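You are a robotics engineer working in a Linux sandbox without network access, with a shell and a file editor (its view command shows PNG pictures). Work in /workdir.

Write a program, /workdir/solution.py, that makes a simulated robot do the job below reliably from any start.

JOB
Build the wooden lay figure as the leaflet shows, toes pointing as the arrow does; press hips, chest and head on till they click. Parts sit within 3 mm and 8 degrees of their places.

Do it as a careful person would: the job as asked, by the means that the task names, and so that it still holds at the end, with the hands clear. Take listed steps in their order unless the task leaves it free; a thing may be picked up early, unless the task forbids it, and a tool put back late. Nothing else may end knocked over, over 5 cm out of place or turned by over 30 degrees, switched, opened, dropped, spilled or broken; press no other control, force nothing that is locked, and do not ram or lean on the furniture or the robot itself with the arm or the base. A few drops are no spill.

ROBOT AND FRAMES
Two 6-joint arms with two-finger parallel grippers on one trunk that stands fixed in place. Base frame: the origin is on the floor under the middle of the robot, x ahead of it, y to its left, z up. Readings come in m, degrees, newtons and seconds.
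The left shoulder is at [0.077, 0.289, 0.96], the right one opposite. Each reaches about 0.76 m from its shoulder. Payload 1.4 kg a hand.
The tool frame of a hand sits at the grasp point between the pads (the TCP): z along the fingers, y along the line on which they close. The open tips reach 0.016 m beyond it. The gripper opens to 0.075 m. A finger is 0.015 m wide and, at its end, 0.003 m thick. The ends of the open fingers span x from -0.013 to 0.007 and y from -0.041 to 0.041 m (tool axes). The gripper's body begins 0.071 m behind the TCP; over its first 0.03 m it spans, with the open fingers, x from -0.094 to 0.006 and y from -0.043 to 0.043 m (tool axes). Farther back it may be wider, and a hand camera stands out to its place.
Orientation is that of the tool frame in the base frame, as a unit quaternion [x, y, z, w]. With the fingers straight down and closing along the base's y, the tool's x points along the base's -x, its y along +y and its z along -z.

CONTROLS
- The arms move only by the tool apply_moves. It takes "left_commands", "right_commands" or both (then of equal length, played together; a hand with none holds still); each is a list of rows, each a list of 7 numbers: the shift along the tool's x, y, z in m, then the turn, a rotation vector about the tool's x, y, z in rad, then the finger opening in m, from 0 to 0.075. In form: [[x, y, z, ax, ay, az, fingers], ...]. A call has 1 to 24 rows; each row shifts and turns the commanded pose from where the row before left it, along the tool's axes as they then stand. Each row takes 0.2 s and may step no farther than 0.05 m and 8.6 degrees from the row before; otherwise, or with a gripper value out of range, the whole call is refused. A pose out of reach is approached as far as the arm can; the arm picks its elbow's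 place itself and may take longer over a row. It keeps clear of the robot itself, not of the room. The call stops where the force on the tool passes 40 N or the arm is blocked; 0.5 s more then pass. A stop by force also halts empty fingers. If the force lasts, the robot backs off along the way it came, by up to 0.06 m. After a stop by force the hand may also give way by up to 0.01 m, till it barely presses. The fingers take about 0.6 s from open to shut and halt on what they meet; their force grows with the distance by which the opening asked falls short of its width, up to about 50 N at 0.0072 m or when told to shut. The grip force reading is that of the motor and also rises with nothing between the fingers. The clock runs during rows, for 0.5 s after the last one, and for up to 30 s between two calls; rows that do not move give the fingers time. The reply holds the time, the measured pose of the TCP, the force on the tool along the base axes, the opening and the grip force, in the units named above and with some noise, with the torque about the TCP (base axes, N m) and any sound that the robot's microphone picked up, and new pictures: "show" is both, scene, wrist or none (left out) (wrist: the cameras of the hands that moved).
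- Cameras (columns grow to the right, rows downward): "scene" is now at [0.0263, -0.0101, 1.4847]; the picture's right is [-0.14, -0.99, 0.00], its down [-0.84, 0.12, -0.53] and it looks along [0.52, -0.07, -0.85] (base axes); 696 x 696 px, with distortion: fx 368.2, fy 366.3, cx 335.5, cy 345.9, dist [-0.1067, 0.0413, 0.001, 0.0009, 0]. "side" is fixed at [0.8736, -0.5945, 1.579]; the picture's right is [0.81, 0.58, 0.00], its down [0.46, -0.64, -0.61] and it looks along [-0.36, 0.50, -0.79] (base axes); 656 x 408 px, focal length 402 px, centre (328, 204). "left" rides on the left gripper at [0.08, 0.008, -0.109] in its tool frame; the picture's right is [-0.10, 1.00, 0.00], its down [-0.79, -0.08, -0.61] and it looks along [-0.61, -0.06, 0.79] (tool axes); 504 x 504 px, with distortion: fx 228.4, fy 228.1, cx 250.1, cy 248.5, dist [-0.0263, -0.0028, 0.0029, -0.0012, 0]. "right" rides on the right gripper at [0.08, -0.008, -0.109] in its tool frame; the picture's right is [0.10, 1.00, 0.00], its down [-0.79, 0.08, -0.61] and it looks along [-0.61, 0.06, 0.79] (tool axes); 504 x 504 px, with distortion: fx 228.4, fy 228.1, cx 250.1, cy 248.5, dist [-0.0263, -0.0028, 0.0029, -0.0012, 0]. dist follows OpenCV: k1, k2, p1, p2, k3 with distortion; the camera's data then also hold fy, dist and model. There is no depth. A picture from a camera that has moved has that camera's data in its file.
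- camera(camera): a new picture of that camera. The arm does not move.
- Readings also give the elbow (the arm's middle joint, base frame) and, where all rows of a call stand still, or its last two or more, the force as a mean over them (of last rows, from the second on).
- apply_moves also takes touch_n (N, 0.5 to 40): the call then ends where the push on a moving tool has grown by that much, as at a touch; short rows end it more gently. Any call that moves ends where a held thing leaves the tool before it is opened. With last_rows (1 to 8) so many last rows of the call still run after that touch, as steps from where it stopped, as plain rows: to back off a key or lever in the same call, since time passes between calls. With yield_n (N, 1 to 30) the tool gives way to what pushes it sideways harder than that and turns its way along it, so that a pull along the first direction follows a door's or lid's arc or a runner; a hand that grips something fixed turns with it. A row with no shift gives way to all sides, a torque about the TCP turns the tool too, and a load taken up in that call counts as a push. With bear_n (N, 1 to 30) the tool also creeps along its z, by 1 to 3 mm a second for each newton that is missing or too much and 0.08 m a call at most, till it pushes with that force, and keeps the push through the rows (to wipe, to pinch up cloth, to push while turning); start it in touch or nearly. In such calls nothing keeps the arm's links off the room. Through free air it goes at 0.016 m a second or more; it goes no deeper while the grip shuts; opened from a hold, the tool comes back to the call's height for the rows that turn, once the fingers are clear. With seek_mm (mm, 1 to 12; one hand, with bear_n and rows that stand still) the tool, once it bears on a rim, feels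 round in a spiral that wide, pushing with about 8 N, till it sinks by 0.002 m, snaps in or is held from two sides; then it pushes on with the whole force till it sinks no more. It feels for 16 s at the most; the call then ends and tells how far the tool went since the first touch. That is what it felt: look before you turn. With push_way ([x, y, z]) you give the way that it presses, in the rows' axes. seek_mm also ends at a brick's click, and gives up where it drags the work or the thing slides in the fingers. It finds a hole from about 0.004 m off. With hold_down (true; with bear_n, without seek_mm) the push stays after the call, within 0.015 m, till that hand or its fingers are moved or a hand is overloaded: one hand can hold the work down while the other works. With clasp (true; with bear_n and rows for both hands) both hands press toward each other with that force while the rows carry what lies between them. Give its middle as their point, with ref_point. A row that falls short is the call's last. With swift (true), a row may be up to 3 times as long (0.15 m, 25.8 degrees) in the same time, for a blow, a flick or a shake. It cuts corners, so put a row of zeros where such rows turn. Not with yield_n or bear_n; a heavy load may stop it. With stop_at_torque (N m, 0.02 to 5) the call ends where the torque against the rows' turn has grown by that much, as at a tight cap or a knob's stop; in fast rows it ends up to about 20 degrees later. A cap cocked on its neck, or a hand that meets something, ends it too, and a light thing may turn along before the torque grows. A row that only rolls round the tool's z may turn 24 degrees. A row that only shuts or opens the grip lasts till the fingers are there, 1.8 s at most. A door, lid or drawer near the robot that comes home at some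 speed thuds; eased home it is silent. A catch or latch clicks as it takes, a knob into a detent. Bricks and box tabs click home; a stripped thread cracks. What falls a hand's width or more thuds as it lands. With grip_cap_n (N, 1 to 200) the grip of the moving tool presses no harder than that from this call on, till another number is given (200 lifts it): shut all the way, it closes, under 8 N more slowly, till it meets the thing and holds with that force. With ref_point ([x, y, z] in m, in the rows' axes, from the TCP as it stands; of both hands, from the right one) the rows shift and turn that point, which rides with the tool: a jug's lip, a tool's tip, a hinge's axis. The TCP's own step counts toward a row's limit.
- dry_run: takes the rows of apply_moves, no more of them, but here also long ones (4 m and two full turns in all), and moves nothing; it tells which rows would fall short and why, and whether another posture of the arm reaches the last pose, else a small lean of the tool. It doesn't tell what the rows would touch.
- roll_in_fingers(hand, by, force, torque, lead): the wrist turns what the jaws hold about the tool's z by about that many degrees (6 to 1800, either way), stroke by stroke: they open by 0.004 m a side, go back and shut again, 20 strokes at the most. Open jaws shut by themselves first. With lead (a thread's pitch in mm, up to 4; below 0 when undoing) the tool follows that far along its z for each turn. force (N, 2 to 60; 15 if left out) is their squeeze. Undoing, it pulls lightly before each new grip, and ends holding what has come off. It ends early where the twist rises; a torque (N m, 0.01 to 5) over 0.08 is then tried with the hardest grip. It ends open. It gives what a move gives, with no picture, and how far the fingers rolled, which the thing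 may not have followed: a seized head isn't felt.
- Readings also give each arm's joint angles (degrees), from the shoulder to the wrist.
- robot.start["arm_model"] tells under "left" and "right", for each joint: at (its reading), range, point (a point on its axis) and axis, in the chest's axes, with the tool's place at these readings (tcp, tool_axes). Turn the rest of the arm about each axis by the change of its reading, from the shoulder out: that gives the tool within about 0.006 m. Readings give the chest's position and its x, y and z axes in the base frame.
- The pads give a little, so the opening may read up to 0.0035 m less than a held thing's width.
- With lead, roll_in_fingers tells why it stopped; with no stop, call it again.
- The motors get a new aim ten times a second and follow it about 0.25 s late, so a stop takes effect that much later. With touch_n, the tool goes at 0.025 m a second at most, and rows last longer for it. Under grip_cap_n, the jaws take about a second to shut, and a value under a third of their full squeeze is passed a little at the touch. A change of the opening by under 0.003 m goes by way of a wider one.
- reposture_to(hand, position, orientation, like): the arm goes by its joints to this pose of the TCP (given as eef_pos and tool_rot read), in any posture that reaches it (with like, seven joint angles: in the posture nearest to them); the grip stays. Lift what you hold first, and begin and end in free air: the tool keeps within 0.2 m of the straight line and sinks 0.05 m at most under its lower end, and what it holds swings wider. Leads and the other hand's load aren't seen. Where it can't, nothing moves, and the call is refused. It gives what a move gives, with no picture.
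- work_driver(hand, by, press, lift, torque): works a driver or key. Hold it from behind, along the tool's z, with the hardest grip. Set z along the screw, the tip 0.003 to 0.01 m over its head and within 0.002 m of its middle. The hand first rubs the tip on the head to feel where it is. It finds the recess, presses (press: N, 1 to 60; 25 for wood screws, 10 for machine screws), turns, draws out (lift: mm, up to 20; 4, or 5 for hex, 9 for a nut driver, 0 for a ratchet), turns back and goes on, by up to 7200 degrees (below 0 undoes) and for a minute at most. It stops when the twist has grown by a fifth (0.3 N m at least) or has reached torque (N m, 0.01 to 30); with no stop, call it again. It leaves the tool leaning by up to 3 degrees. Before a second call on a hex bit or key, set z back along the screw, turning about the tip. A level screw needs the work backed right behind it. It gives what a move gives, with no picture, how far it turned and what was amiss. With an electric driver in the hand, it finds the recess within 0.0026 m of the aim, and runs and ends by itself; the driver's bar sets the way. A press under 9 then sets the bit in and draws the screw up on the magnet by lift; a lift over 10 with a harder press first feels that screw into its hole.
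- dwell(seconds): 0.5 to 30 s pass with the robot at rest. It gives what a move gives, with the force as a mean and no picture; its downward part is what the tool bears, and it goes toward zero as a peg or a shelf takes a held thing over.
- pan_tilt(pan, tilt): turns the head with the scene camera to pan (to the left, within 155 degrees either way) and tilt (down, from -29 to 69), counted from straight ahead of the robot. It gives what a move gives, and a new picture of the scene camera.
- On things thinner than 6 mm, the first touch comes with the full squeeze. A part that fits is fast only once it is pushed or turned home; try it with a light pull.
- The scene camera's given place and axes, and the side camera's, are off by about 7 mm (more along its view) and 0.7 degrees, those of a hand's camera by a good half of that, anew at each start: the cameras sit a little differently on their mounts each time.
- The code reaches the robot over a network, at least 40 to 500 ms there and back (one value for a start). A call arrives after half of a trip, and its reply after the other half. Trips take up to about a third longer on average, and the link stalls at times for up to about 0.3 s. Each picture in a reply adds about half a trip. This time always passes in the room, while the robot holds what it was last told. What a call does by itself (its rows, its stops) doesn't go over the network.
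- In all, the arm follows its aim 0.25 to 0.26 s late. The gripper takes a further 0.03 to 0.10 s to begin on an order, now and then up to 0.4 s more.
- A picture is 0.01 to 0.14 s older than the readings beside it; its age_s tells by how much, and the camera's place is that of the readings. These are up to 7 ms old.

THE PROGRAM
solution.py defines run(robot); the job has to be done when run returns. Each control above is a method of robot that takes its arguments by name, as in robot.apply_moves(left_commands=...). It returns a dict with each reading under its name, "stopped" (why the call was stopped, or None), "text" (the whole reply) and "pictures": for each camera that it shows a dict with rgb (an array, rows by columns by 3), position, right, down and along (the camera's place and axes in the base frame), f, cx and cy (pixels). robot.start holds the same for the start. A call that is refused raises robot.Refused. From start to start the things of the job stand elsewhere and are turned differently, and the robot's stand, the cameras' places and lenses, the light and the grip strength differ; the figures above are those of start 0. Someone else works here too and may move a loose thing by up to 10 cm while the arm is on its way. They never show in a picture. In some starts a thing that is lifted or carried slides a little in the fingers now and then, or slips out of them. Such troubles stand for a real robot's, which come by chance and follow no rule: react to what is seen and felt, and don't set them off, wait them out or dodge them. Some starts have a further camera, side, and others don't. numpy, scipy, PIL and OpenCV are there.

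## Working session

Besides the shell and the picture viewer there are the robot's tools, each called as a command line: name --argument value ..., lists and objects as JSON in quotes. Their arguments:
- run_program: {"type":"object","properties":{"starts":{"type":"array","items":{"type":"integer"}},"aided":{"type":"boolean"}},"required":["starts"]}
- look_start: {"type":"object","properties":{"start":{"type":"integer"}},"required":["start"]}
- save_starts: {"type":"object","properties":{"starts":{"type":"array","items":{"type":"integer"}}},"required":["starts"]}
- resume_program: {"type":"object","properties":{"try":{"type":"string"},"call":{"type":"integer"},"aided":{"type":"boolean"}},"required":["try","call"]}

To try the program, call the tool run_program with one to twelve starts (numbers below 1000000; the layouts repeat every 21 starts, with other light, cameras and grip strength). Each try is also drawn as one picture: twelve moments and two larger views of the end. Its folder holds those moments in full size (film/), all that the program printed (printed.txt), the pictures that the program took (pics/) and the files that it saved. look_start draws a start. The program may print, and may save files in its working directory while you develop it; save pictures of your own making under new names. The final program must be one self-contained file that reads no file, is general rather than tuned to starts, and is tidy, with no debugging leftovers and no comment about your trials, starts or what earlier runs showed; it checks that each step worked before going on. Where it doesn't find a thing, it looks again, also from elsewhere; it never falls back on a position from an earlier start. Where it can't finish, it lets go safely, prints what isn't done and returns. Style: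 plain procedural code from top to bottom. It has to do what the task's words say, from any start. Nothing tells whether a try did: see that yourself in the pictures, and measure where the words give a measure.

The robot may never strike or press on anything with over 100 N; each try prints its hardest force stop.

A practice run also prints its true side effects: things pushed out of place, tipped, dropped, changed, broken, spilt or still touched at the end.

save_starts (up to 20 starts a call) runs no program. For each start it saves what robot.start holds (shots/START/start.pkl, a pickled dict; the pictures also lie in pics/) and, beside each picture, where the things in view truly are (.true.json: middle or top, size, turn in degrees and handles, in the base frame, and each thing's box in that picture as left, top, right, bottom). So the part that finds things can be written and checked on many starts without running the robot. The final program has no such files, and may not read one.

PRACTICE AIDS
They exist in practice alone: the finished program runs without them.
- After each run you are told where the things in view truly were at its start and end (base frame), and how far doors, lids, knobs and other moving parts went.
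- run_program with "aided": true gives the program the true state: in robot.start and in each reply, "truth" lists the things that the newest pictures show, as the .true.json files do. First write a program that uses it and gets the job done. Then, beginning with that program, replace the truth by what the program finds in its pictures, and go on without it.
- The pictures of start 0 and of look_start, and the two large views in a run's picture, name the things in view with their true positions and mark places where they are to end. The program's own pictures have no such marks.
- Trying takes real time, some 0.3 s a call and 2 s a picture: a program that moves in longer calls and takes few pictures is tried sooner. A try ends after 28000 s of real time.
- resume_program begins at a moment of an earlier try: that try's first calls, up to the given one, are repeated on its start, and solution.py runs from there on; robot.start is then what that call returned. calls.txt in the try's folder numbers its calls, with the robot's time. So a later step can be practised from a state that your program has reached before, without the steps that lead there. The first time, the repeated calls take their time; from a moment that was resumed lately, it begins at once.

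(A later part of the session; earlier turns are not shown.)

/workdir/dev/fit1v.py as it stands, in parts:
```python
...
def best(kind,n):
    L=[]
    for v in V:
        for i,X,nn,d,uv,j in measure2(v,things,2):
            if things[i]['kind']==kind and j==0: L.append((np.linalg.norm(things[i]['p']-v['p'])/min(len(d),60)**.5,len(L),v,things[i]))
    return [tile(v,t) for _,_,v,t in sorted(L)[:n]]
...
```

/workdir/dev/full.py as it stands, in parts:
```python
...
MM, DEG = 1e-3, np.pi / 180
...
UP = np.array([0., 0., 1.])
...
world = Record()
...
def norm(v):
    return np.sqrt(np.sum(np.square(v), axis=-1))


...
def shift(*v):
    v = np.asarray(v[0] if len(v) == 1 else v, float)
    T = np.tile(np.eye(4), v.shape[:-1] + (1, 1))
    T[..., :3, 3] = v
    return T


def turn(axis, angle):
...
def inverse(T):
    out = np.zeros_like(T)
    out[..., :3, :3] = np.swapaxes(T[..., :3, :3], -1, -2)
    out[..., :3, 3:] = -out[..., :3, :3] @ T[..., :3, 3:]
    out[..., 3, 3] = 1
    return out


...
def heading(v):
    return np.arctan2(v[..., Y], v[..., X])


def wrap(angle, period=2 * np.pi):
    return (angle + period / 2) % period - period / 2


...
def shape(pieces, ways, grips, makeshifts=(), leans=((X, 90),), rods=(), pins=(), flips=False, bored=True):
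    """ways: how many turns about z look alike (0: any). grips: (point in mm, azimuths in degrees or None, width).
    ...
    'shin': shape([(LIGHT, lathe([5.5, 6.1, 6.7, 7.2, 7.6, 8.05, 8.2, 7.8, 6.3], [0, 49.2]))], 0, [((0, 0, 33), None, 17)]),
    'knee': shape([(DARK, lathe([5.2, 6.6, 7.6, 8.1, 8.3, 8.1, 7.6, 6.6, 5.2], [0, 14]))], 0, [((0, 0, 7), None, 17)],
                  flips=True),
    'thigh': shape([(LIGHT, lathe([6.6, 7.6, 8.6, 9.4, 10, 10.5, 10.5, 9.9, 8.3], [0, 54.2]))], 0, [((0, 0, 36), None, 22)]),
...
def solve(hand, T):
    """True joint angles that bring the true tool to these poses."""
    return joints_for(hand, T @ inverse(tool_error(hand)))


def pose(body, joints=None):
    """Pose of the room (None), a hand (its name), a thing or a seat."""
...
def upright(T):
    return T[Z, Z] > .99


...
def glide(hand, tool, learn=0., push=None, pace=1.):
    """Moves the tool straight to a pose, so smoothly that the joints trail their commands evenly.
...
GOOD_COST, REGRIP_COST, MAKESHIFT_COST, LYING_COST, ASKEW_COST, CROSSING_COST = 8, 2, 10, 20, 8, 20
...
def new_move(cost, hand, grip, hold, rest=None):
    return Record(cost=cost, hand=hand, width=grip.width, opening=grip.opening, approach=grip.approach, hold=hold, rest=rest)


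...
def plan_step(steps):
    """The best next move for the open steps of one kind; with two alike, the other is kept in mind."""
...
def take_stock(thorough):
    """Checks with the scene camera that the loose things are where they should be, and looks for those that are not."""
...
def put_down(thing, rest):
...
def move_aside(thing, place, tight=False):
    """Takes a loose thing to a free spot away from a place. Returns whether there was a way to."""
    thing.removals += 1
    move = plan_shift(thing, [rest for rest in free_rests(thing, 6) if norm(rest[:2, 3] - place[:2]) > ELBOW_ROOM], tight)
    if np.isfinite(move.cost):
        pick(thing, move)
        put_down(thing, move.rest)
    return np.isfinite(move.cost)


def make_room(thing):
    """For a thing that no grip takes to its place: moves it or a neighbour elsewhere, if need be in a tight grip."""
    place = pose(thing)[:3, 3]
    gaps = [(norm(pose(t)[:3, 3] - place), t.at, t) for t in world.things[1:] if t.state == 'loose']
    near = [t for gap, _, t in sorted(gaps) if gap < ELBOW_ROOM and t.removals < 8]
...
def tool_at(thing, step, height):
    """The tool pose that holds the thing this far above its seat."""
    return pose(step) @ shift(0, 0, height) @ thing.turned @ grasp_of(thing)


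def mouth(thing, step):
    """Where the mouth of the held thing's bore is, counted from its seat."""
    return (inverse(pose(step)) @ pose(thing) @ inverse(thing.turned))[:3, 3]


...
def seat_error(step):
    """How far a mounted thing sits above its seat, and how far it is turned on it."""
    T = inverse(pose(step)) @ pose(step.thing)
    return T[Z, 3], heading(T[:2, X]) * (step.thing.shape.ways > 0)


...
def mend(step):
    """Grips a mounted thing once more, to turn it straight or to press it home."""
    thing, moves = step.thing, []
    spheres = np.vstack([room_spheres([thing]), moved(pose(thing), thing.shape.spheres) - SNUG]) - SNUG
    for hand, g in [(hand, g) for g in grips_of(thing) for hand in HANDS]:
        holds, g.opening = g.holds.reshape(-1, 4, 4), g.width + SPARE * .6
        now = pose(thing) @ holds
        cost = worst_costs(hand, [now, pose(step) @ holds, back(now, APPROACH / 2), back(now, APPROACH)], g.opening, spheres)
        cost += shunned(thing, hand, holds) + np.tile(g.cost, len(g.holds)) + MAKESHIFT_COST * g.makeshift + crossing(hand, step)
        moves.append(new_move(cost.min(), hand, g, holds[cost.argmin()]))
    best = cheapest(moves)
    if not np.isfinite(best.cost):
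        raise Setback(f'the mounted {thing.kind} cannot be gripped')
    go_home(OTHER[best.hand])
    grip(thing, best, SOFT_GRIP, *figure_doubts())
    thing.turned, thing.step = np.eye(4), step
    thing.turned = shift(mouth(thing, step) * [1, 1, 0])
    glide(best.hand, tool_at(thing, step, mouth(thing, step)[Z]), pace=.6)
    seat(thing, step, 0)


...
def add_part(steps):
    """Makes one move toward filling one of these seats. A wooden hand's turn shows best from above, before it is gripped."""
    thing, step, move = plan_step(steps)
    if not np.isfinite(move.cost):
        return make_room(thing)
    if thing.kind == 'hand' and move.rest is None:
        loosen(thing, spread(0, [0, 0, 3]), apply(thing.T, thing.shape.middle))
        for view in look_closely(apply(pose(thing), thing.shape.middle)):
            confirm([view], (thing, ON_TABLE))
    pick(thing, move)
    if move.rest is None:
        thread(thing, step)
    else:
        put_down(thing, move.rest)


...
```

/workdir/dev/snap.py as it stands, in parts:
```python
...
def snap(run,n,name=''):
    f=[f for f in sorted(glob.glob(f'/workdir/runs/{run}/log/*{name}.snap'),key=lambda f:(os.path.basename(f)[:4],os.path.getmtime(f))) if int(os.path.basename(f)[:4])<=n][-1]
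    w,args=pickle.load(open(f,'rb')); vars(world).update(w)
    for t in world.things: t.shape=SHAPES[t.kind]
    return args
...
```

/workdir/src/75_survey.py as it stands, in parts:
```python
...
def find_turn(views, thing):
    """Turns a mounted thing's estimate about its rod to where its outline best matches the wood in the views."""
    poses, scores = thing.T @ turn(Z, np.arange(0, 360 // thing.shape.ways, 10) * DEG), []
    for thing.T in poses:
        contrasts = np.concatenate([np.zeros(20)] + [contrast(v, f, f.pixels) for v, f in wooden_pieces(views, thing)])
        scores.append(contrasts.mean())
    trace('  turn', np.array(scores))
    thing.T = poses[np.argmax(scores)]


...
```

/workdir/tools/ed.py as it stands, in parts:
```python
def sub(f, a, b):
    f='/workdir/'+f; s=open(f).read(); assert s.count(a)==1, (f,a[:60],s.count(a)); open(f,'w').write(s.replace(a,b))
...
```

```bash
cd /workdir && cat src/57_recognise.py; cat /tmp/tight.py /tmp/far.py; cd /tmp/rp; OMP_NUM_THREADS=1 timeout 100 python /tmp/tight.py 03 | tail -20
```

```text
# ---------------------------------------------------------------------------------------------------- finding parts

SCAN_LINES, AROUND = (np.arange(10) + .5) / 10, turn(Z, (np.arange(20) + .5) * np.pi / 10)[:, :2, X]
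NEARBY = grid(np.arange(-4, 5), np.arange(-4, 5), [0]) * 3 * MM
CROSS = cv2.getStructuringElement(cv2.MORPH_CROSS, (3, 3))
WORST_MISFIT = .7
SIGNS = {LIGHT: np.array([1, 0]), DARK: np.array([0, 1]), BARE: np.array([0, -1])}


def upright(T):
    return T[Z, Z] > .99


def sharpness(view, place):
    """Pixels per metre."""
    return view.focal[0] / project(view, place[None])[1][0]


def turned_alike(shape, A, B):
    """Whether two poses of a shape differ by less than 40 degrees, its symmetries aside."""
    return np.einsum('ij,nij->n', A[:3, :3], (B @ alike(shape))[:, :3, :3]).max() > 1 + 2 * np.cos(40 * DEG)


def laid_down(shape, T):
    """These orientations, with the shape resting on z = 0 and its middle over the origin."""
    offset = -apply(T, shape.middle)
    offset[..., Z] = -apply(T, shape.points)[..., Z].min(-1, initial=0)
    return shift(offset) @ T


def resting_poses(shape, count):
    """The ways in which a shape can rest: upright in steps of 15 or 30 degrees, and lying in so many directions if count > 1."""
    standing = turn(Z, np.arange(0, 360 // shape.ways, 15 if count > 12 else 30) * DEG if shape.ways else np.zeros(1))
    yaws = turn(Z, np.arange(count) * 2 * np.pi / count)
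    return laid_down(shape, np.concatenate([standing] + [yaws @ turn(axis, angle * DEG) for axis, angle in shape.leans if count > 1]))


def evidence(view):
    """For each pixel, from -1 to 1, how much it speaks for light and for dark wood that no known thing explains."""
    signs = cv2.dilate(np.dstack(view.material[:2]), CROSS) / np.float32(127.5) - 1
    size = int(view.focal[0] * .06 / max(view.T[Z, 3] - MAT_TOP, .15))
    floor = cv2.morphologyEx(np.uint8((view.material[BARE] < 150) | (view.material[BLACK] > 200)),
                             cv2.MORPH_OPEN, np.ones((size, size)))
    floor = cv2.dilate(floor, np.ones((7, 7)))
    rows, columns = np.nonzero(floor)
    if len(rows):
        floor[rows, columns] = ~on_mat(to_level(view, np.c_[columns, rows], MAT_TOP), .003)
    for thing in present():
        for _, points in thing.shape.pieces:
            piece = outline(view, apply(pose(thing, view.joints), points))
            if piece:
                hull = np.int32(np.round(piece.hull))
                cv2.polylines(cv2.fillConvexPoly(floor, hull, 1), [hull], True, 1, 3)
    signs[floor > 0] = np.minimum(signs[floor > 0], 0)
    return signs


def carve(views, signs):
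    """Places on the table where all views that can tell show wood."""
    xs, ys = np.arange(-.3, .33, .002), np.arange(-.49, .55, .002)
    points = apply(pose(world.mat), grid(xs, ys, [.003]))
    wood, bare = np.zeros((2, len(points)), np.float32)
    for view, sign in zip(views, signs):
        value = sample(cv2.GaussianBlur(sign.max(2), (0, 0), 1), project(view, points)[0])
        shown = cv2.resize(np.uint8(visible(view, points.reshape(len(xs), len(ys), 3)[::4, ::4].reshape(-1, 3), .006))
                           .reshape(-(-len(xs) // 4), -1), (len(ys), len(xs)), interpolation=cv2.INTER_NEAREST).ravel()
        wood += shown * (value > .15)
        bare += shown * (value < -.4)
    solid = (wood >= min(2, len(views))) & (wood > 3 * bare)
    _, _, stats, centres = cv2.connectedComponentsWithStats(np.uint8(solid).reshape(len(xs), len(ys)))
    places = [apply(pose(world.mat), np.array([xs[0] + i * .002, ys[0] + j * .002, 0]))
              for (j, i), area in zip(centres[1:], stats[1:, cv2.CC_STAT_AREA]) if area >= 6]
    return [np.r_[place[:2], level(place)] for place in places]


def cover(view, sums, shape, poses, offsets):
    """The evidence inside the shape's outline for each pose and offset, in square metres."""
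    centre = poses[:, :3, 3].mean(0)
    pixels, depth = project(view, centre + np.r_[np.zeros((1, 3)), offsets])
    main, total = SIGNS[shape.pieces[0][0]], 0
    for points, sign in [(shape.points, main)] + [(p, .7 * (SIGNS[m] - main)) for m, p in shape.pieces[1:]]:
        flat = project(view, apply(poses, points[::2 * (len(points) // 200) + 1]).reshape(-1, 3))[0].reshape(len(poses), -1, 2)
        height = np.ptp(flat[..., 1], axis=1)[:, None]
        rows = flat[..., 1].min(1)[:, None] + height * SCAN_LINES
        limits = ((flat @ AROUND.T).max(1)[:, None] - rows[..., None] * AROUND[:, 1]) / AROUND[:, 0]
        left, right = limits[..., AROUND[:, 0] < 0].max(2), limits[..., AROUND[:, 0] > 0].min(2)
        before, through = (sample(sums, np.float32(np.stack([x - .5, rows], -1))[:, None] + np.float32(pixels[1:] - pixels[0])[:, None])
                           for x in (left, right))
        total = total + (through - before).mean(2) @ sign * height
    return total * (depth[0] / view.focal[0]) ** 2


def guesses(sights, place, kinds):
    """The kinds and resting poses near a place that explain most wood; no two of them are alike."""
    options, chosen = [], []
    for kind in kinds:
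        poses = shift(place) @ resting_poses(SHAPES[kind], 24)
        scores = np.mean([cover(*sight, SHAPES[kind], poses, NEARBY) for sight in sights[:3]], axis=0)
        options += [(score.max() * (1 + .3 * upright(T)), kind, shift(NEARBY[score.argmax()]) @ T) for T, score in zip(poses, scores)]
    for score, kind, T in sorted(options, key=lambda option: -option[0]):
        if score > 0 and len(chosen) < 12 and not any(k == kind and turned_alike(SHAPES[k], T, S) for k, S in chosen):
            chosen.append((kind, T))
    return chosen


def sights_of(place, views, sums):
    """The sharpest views that show a place, each with its sums of evidence along the rows."""
    probes = place + grid([-.008, .008], [-.008, .008], [.005, .035])
    sights = [(v, s) for v, s in zip(views, sums) if visible(v, probes).all()]
    sights.sort(key=lambda sight: -sharpness(sight[0], place))
    return [sight for sight in sights[:4] if sharpness(sight[0], place) > .5 * sharpness(sights[0][0], place)]


def rest_doubt(shape, T, mm, degrees):
    lying = not upright(T)
    return spread([mm, mm, .3 + lying], [.2 + 6 * lying, .2 + 6 * lying, degrees * (lying or shape.ways > 0)])


def set_loose(thing, T, mm, degrees):
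    """Anchors a thing as resting on the table, its place known to so many millimetres and degrees."""
    anchor(thing, 'loose', None, T, rest_doubt(thing.shape, T, mm, degrees), apply(T, thing.shape.middle))


def surface_misfit(view, shape, T, slip):
    """How badly the shades of wood, and the dark mouth of a bore, agree with a shape at this pose."""
    centres = project(view, apply(T, np.array([points.mean(0) for _, points in shape.pieces])))[0] + slip
    light, dark = (sample(view.material[m], centres[:, None] + AROUND).mean(1) + 1 for m in (LIGHT, DARK))
    wrong = np.mean([np.clip((light[i] / dark[i]) ** (1 if m == DARK else -1) - 1, 0, 1) for i, (m, _) in enumerate(shape.pieces)
                     if m != BARE])
    facing = unit(view.T[:3, 3] - T[:3, 3]) @ T[:3, Z]
    if not shape.bored or abs(facing) < .35:
        return .15 * wrong + .05
    spots = [np.c_[AROUND * radius, np.full(len(AROUND), shape.height * (facing > 0))] for radius in (MM, 4 * MM)]
    hole, rim = (np.log(sample(view.rgb, project(view, apply(T, s))[0] + slip)[:, 0] + 3) for s in spots)
    return .15 * wrong + .15 * np.clip(1 - (np.median(rim) - hole.min()) / .4, 0, 1)


def polish(views, shape, T):
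    """Fits a resting shape to views that may each be a little off. Returns how badly it fits, and its pose."""
    middle = apply(T, shape.middle)
    scales = np.array([sharpness(view, middle) for view in views])
    sigma = np.r_[rest_doubt(shape, T, 5, 15), np.repeat(1.2 + scales * MM, 2)] + 1e-6
    x, start = np.zeros(len(sigma)), shift(middle)
    for reach in np.array([5, 3.5, 2.5, 2]) * MM:
        now, rows = nudged(start, x[:6]) @ inverse(start) @ T, []
        for i, view in enumerate(views):
            pieces = [(m, outline(view, apply(now, points))) for m, points in shape.pieces]
            for material, piece in [(m, piece) for m, piece in pieces if piece]:
                keep = in_picture(view, piece.pixels)
                for other in [p for m, p in pieces if p and p is not piece and BARE not in (m, material)]:
                    keep &= beyond(other, piece.pixels) > 1
                normals, A = piece.normals[keep], np.zeros((keep.sum(), len(x)))
                offsets, plain = find_edges(view, piece.pixels[keep] + x[6 + 2 * i:8 + 2 * i], normals, max(2, reach * scales[i]), material)
                A[:, :6], A[:, 6 + 2 * i:8 + 2 * i] = pixel_rates(view, piece.points[keep], normals), normals
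                A[:, 3:6] -= np.cross(middle, A[:, :3])
                rows.append(np.c_[A, offsets, plain, np.full(len(A), max(2, reach * scales[i]))])
        A, (offsets, plain, reaches) = np.vstack(rows)[:, :-3], np.vstack(rows)[:, -3:].T
        weighted = A.T * plain / (1 + (3 * offsets / reaches) ** 2) / (.4 * reaches) ** 2
        step = np.linalg.solve(weighted @ A + np.diag(sigma ** -2), weighted @ offsets - x / sigma ** 2)
        x += step
    T = nudged(start, x[:6]) @ inverse(start) @ T
    edges = np.where(plain, np.minimum(np.square((offsets - A @ step) / 1.5), 1), 1).mean()
    surface = np.mean([surface_misfit(view, shape, T, slip) for view, slip in zip(views, x[6:].reshape(-1, 2))])
    return edges + surface + .02 * np.square(x / sigma)[2:].mean() + .05 * (not upright(T)), T


def recognise(views, things):
    """Finds lost things in the views, the best fitting first, and marks those that leave doubt.
    Returns the places with wood that nothing explains."""
    signs = [evidence(v) for v in views]
    sums = [np.cumsum(s, axis=1) for s in signs]
    options, places = [], carve(views, signs)
    for place in places:
        sights = sights_of(place, views, sums)
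        for kind, T in guesses(sights, place, sorted({t.kind for t in things})) if sights else ():
            misfit, T = polish([view for view, _ in sights], SHAPES[kind], T)
            options.append(Record(misfit=misfit, T=T, kind=kind, place=place, well_seen=sharpness(sights[0][0], place) > 600))
    options.sort(key=lambda option: option.misfit)
    for option in options:
        thing = next((t for t in things if t.kind == option.kind and t.state == 'lost'), None)
        if thing and option.misfit < WORST_MISFIT and any(place is option.place for place in places) \
                and sphere_gap(moved(option.T, thing.shape.spheres), present_spheres()) > -.005:
            rival = min([1] + [o.misfit for o in options if o.place is option.place
                               and not (o.kind == option.kind and turned_alike(thing.shape, option.T, o.T))])
            if thing is world.stand and any(t.state == 'mounted' for t in world.things):
                option.T[:3, :3] = pose(thing)[:3, :3]
            set_loose(thing, option.T, 2.5, 7)
            thing.doubted = not (option.well_seen and upright(option.T) and option.misfit + .08 < rival
                                 and option.misfit < .25 + .2 * (thing is world.stand) and thing.kind != 'hand')
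            trace('  found', thing.kind, option.T[:3, 3] * 100, np.array([option.T[Z, Z], option.misfit, rival]), thing.doubted)
            places = [place for place in places if place is not option.place]
    return [place for place in places if sphere_gap(np.r_[place, 0][None], present_spheres()) > .012]
import sys,re; sys.path.insert(0,'/workdir/dev')
from snap import *
for f in sorted(sum([glob.glob(f'/workdir/runs/{p}*/log/*_pick.snap') for p in sys.argv[1:]],[])):
    run=f.split('/')[-3]; n=int(os.path.basename(f)[:4])
    w,(thing,move)=pickle.load(open(f,'rb'))
    if getattr(move,'approach',1)>.04: continue
    vars(world).update(w)
    h=inverse(move.hold); T=pose(thing)@move.hold
    pts=[apply(h,np.array(p)*MM)*1e3 for p,_,_ in SHAPES[thing.kind].grips]; p=min(pts,key=lambda p:abs(p[1])+abs(p[0]))
    L=open(f'/workdir/runs/{run}/log/trace.txt').read().split('\n'); i=[k for k,l in enumerate(L) if l.startswith(f'[{n:4d}') and 'pick' in l][0]
    end=[re.sub(r'\s+',' ',l[24:])[:70] for l in L[i+1:i+12] if 'SETBACK' in l or 'put_down' in l or ' open ' in l][:2]
    print(run,n,thing.kind,pose(thing)[:2,3],'lean',round(np.degrees(np.arccos(pose(thing)[2,2]))),'pad',p,'roll',round(np.degrees(np.arcsin(T[2,1]))),'tilt',round(np.degrees(np.arccos(-T[2,2]))),end)
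import sys; sys.path.insert(0,'/workdir/dev')
from snap import *
run,n=sys.argv[1],int(sys.argv[2])
thing,move=snap(run,n,'pick'); at(run,n)
print(thing.kind,pose(thing)[:3,3],move.cost,'offsets',world.x[six(OFFSETS[move.hand])]/DEG)
h=inverse(move.hold); print('grip pt in tool',[apply(h,np.array(p)*MM)*1e3 for p,_,_ in thing.shape.grips],'roll',np.degrees(np.arcsin(move.hold[2,1])))
for hand in HANDS:
  for g in grips_of(thing,True):
    c=pick_costs(hand,thing,pose(thing),g.holds,g).min(0)
    A=len(c)//(len(ROLLS)*len(FINE_TILTS)*4)
    c=c.reshape(A,len(ROLLS),len(FINE_TILTS),4)
    if np.isfinite(c).any(): print(hand,g.index,g.width,'rows roll',ROLLS/DEG,'\n',c.min((0,2)).T)
032_start21 195 forearm [ 0.69 -0.26] lean 0 pad [0. 0. 7.] roll 0 tilt 48 [' fit r forearm 14/0.93 open 12.5', ' put_down forearm@[0.691, -0.257, 0.76] lean6 ']
032_start23 168 foot [0.47 0.25] lean 95 pad [ 4.69  2.3  11.19] roll -6 tilt 34 [' fit l foot 47/1.00 open 40.6', ' put_down foot@[0.471, 0.25, 0.771] lean94 ']
032_start37 189 thigh [0.23 0.08] lean 0 pad [ 0. -0.  7.] roll 0 tilt 12 [' fit l thigh 35/1.00 open 20.7', ' put_down thigh@[0.225, 0.077, 0.765] lean1 ']
032_start37 207 thigh [0.3  0.03] lean 0 pad [ 0. -0.  7.] roll 0 tilt 4 [' fit l thigh 39/0.95 open 21.0', ' put_down thigh@[0.298, 0.031, 0.764] lean1 ']
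032_start37 224 foot [0.19 0.11] lean 0 pad [ 2.  -0.  12.5] roll 0 tilt 36 [' fit l foot 35/0.83 open 16.5', ' put_down foot@[0.195, 0.111, 0.769] lean3 ']
032_start37 624 upper arm [ 0.77 -0.1 ] lean 0 pad [ 1.  0. 10.] roll -30 tilt 64 [' fit r upper arm 60/0.92 open 13.3', ' put_down upper arm@[0.778, -0.097, 0.764] lean5 ']
032_start40 440 chest [ 0.7  -0.17] lean 0 pad [ 1.  0. 10.] roll 0 tilt 40 [' fit r chest 61/1.00 open 3.5', ' put_down chest@[0.696, -0.174, 0.766] lean1 ']
034_start58 116 foot [0.2  0.11] lean 0 pad [-3.52  0.   13.76] roll 9 tilt 22 [' fit l foot 28/0.96 open 15.2', ' put_down foot@[0.198, 0.109, 0.768] lean4 ']
034_start58 747 head [ 0.8 -0.2] lean 0 pad [ 2.  -0.  12.5] roll -45 tilt 69 [' fit r head 64/0.98 open 28.0', ' put_down head@[0.806, -0.195, 0.76] lean2 ']
034_start58 853 upper arm [ 0.77 -0.1 ] lean 0 pad [ 1.  0. 10.] roll -30 tilt 66 [' SETBACK the fingers did not shut on the upper arm', ' SETBACK the fingers did not shut on the upper arm']
```

```bash
cd /workdir && python - <<'E'
import sys; sys.path.insert(0,'tools')
from ed import *
sub('src/80_act.py', '''    """Grips a mounted thing once more, to turn it straight or to press it home."""''',
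 '''    """Grips a mounted thing once more, to turn it straight or to press it home.
    A wooden hand is best gripped along its rod, so that the wrist alone turns and the figure is not shaken."""''')
sub('src/80_act.py', """        moves.append(new_move(cost.min(), hand, g, holds[cost.argmin()]))
""", """        cost += ASKEW_COST * (thing.kind == 'hand') * norm(holds[:, :3, Z] + UP)
        moves.append(new_move(cost.min(), hand, g, holds[cost.argmin()]))
""")
sub('src/80_act.py', """    thing.turned, thing.step = np.eye(4), step
    thing.turned = shift(mouth(thing, step) * [1, 1, 0])
    glide(best.hand, tool_at(thing, step, mouth(thing, step)[Z]), pace=.6)
""", """    T = inverse(pose(step)) @ pose(thing)
    thing.turned, thing.step = shift(-UP * T[Z, 3]) @ T @ turn(Z, -heading(T[:2, X]) * (thing.shape.ways > 0)), step
    glide(best.hand, tool_at(thing, step, T[Z, 3]), pace=.6)
""")
sub('src/80_act.py', '''    """How far a mounted thing sits above its seat, and how far it is turned on it."""
    T = inverse(pose(step)) @ pose(step.thing)
    return T[Z, 3], heading(T[:2, X]) * (step.thing.shape.ways > 0)
''', '''    """How far a mounted thing sits above its seat, and how far it is turned away from the stand's front."""
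    T = pose(step.thing)
    return (inverse(pose(step)) @ T)[Z, 3], wrap(heading(T[:2, X]) - heading(pose(world.stand)[:2, X])) * (step.thing.shape.ways > 0)
''')
sub('src/90_run.py', """    thing, step, move = plan_step(steps)
    if not np.isfinite(move.cost):
        return make_room(thing)
""", """    thing, step, move = plan_step(steps)
    if not np.isfinite(move.cost):
        return make_room(thing)
    rolls = thing.shape.flips and not upright(pose(thing))
""")
sub('src/90_run.py', """    else:
        put_down(thing, move.rest)


def build""", """    else:
        put_down(thing, move.rest)
        if rolls:
            thing.doubted = True
            take_stock(thorough=False)


def build""")
sub('src/90_run.py', '''    """Makes one move toward filling one of these seats. A wooden hand's turn shows best from above, before it is gripped."""''',
'''    """Makes one move toward filling one of these seats. A wooden hand's turn shows best from above, before it is gripped.
    A ball that lies may roll between the fingers unseen, so it is looked for anew once it has been stood up."""''')
sub('src/20_parts.py', """[((0, 0, 7), None, 17)],
                  flips=True),""", """[((0, 0, 7), None, 17)],
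                  leans=((X, 45), (X, 90)), flips=True),""")
E
python tools/build.py; cd /tmp/rp; cat > /tmp/md.py <<'E'
import sys; sys.path.insert(0,'/workdir/dev')
from snap import *
import full
class Stop(Exception): pass
def g(thing, move, *a):
    print(move.hand, round(move.cost,1), 'tilt', np.degrees(np.arccos(-move.hold[2,2])).round(), 'closing', move.hold[:3,1].round(2), solve(move.hand, pose(thing)@move.hold)/DEG); raise Stop
full.grip=g; full.go_home=lambda *a:None; full.trace=lambda *a:None; full._snapshot=lambda *a:None
for run,n in ('036_start56',883),('036_start56',905):
    step,=snap(run,n,'mend')
    try: full.mend(step)
    except Stop: pass
import glob
for f in sorted(glob.glob('/workdir/runs/034_start6*/log/*_inspect.snap'))+sorted(glob.glob('/workdir/runs/034_start4*/log/*_inspect.snap')):
    run=f.split('/')[-3]; step,=snap(run,int(os.path.basename(f)[:4]),'inspect')
    if step.kind=='hand':
        try: full.mend(step)
        except Stop: pass
E
OMP_NUM_THREADS=1 timeout 200 python /tmp/md.py
```

```text
left 4.0 tilt 15.0 closing [0. 1. 0.] [ -11.09   14.65   87.46   64.32   45.28 -105.82]
right 6.8 tilt 30.0 closing [-0. -1.  0.] [  7.02  20.75  86.55  66.9  -57.91  97.38]
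right 4.0 tilt 15.0 closing [-0. -1.  0.] [ 11.55  17.88  80.69  71.33 -41.72 105.82]
left 4.0 tilt 15.0 closing [0. 1. 0.] [ -10.05   15.79   83.31   70.24   41.77 -106.59]
right 4.0 tilt 15.0 closing [-0. -1.  0.] [ 11.1   18.59  80.43  71.85 -43.14 102.96]
left 4.0 tilt 15.0 closing [0. 1. 0.] [  -9.18   17.76   82.28   71.13   44.62 -101.02]
left 5.4 tilt 15.0 closing [-0. -1.  0.] [ -10.43   24.22   71.73   72.6    41.84 -108.62]
left 7.9 tilt 15.0 closing [-0. -1.  0.] [ -10.75   24.89   70.42   73.51   41.21 -107.48]
right 7.3 tilt 30.0 closing [0. 1. 0.] [  6.93  28.61  74.5   69.2  -57.29  99.67]
left 7.8 tilt 15.0 closing [-0. -1.  0.] [ -10.16   21.76   76.74   68.26   43.68 -113.66]
right 9.1 tilt 45.0 closing [0. 1. 0.] [  5.53  28.72  84.94  55.96 -72.25 100.71]
right 4.6 tilt 15.0 closing [-0. -1.  0.] [ 13.02  18.16  80.62  67.51 -40.93 110.53]
left 6.7 tilt 30.0 closing [0. 1. 0.] [ -5.32  22.82  83.12  69.19  57.57 -95.48]
right 4.6 tilt 15.0 closing [0. 1. 0.] [ 10.09  15.29  83.42  70.42 -41.14 106.24]
left 5.9 tilt 30.0 closing [-0. -1.  0.] [  -9.21   17.38   90.77   59.28   56.88 -105.56]
right 3.9 tilt 15.0 closing [-0. -1.  0.] [ 11.27  15.08  84.19  68.76 -41.31 107.94]
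left 4.9 tilt 15.0 closing [0. 1. 0.] [ -10.64   18.4    79.33   74.13   41.8  -102.96]
right 4.3 tilt 15.0 closing [-0. -1.  0.] [ 11.2   14.09  85.87  68.13 -42.   111.68]
left 6.3 tilt 30.0 closing [0. 1. 0.] [ -6.83  20.36  88.28  66.15  60.12 -97.82]
```

```bash
cd /workdir && python - <<'E'
import sys; sys.path.insert(0,'tools')
from ed import *
sub('src/75_survey.py', "poses, scores = thing.T @ turn(Z, np.arange(0, 360 // thing.shape.ways, 10) * DEG), []", "poses, scores = thing.T @ turn(Z, np.arange(-180, 180, 10 * thing.shape.ways) / thing.shape.ways * DEG), []")
E
python tools/build.py dev; python tools/names.py | grep -v "unused local\|shadows"; rm -rf /tmp/src_v10; cp -r src /tmp/src_v10; python -c "import ast;ast.parse(open('solution.py').read())"; grep -c resume_extra solution.py; wc solution.py; df -h /workdir | tail -1
```

```text
duplicates {}
unused ['run']
undefined y in 
undefined low in 
undefined high in 
undefined top in 
undefined s in 
undefined w in 
undefined z in 
undefined T in 
undefined h in 
undefined x0 in 
undefined x1 in 
undefined i in 
undefined x in 
undefined a in 
undefined b in 
0
  2352  15605 118901 solution.py
/dev/vda        252G   18G   64G  22% /
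```

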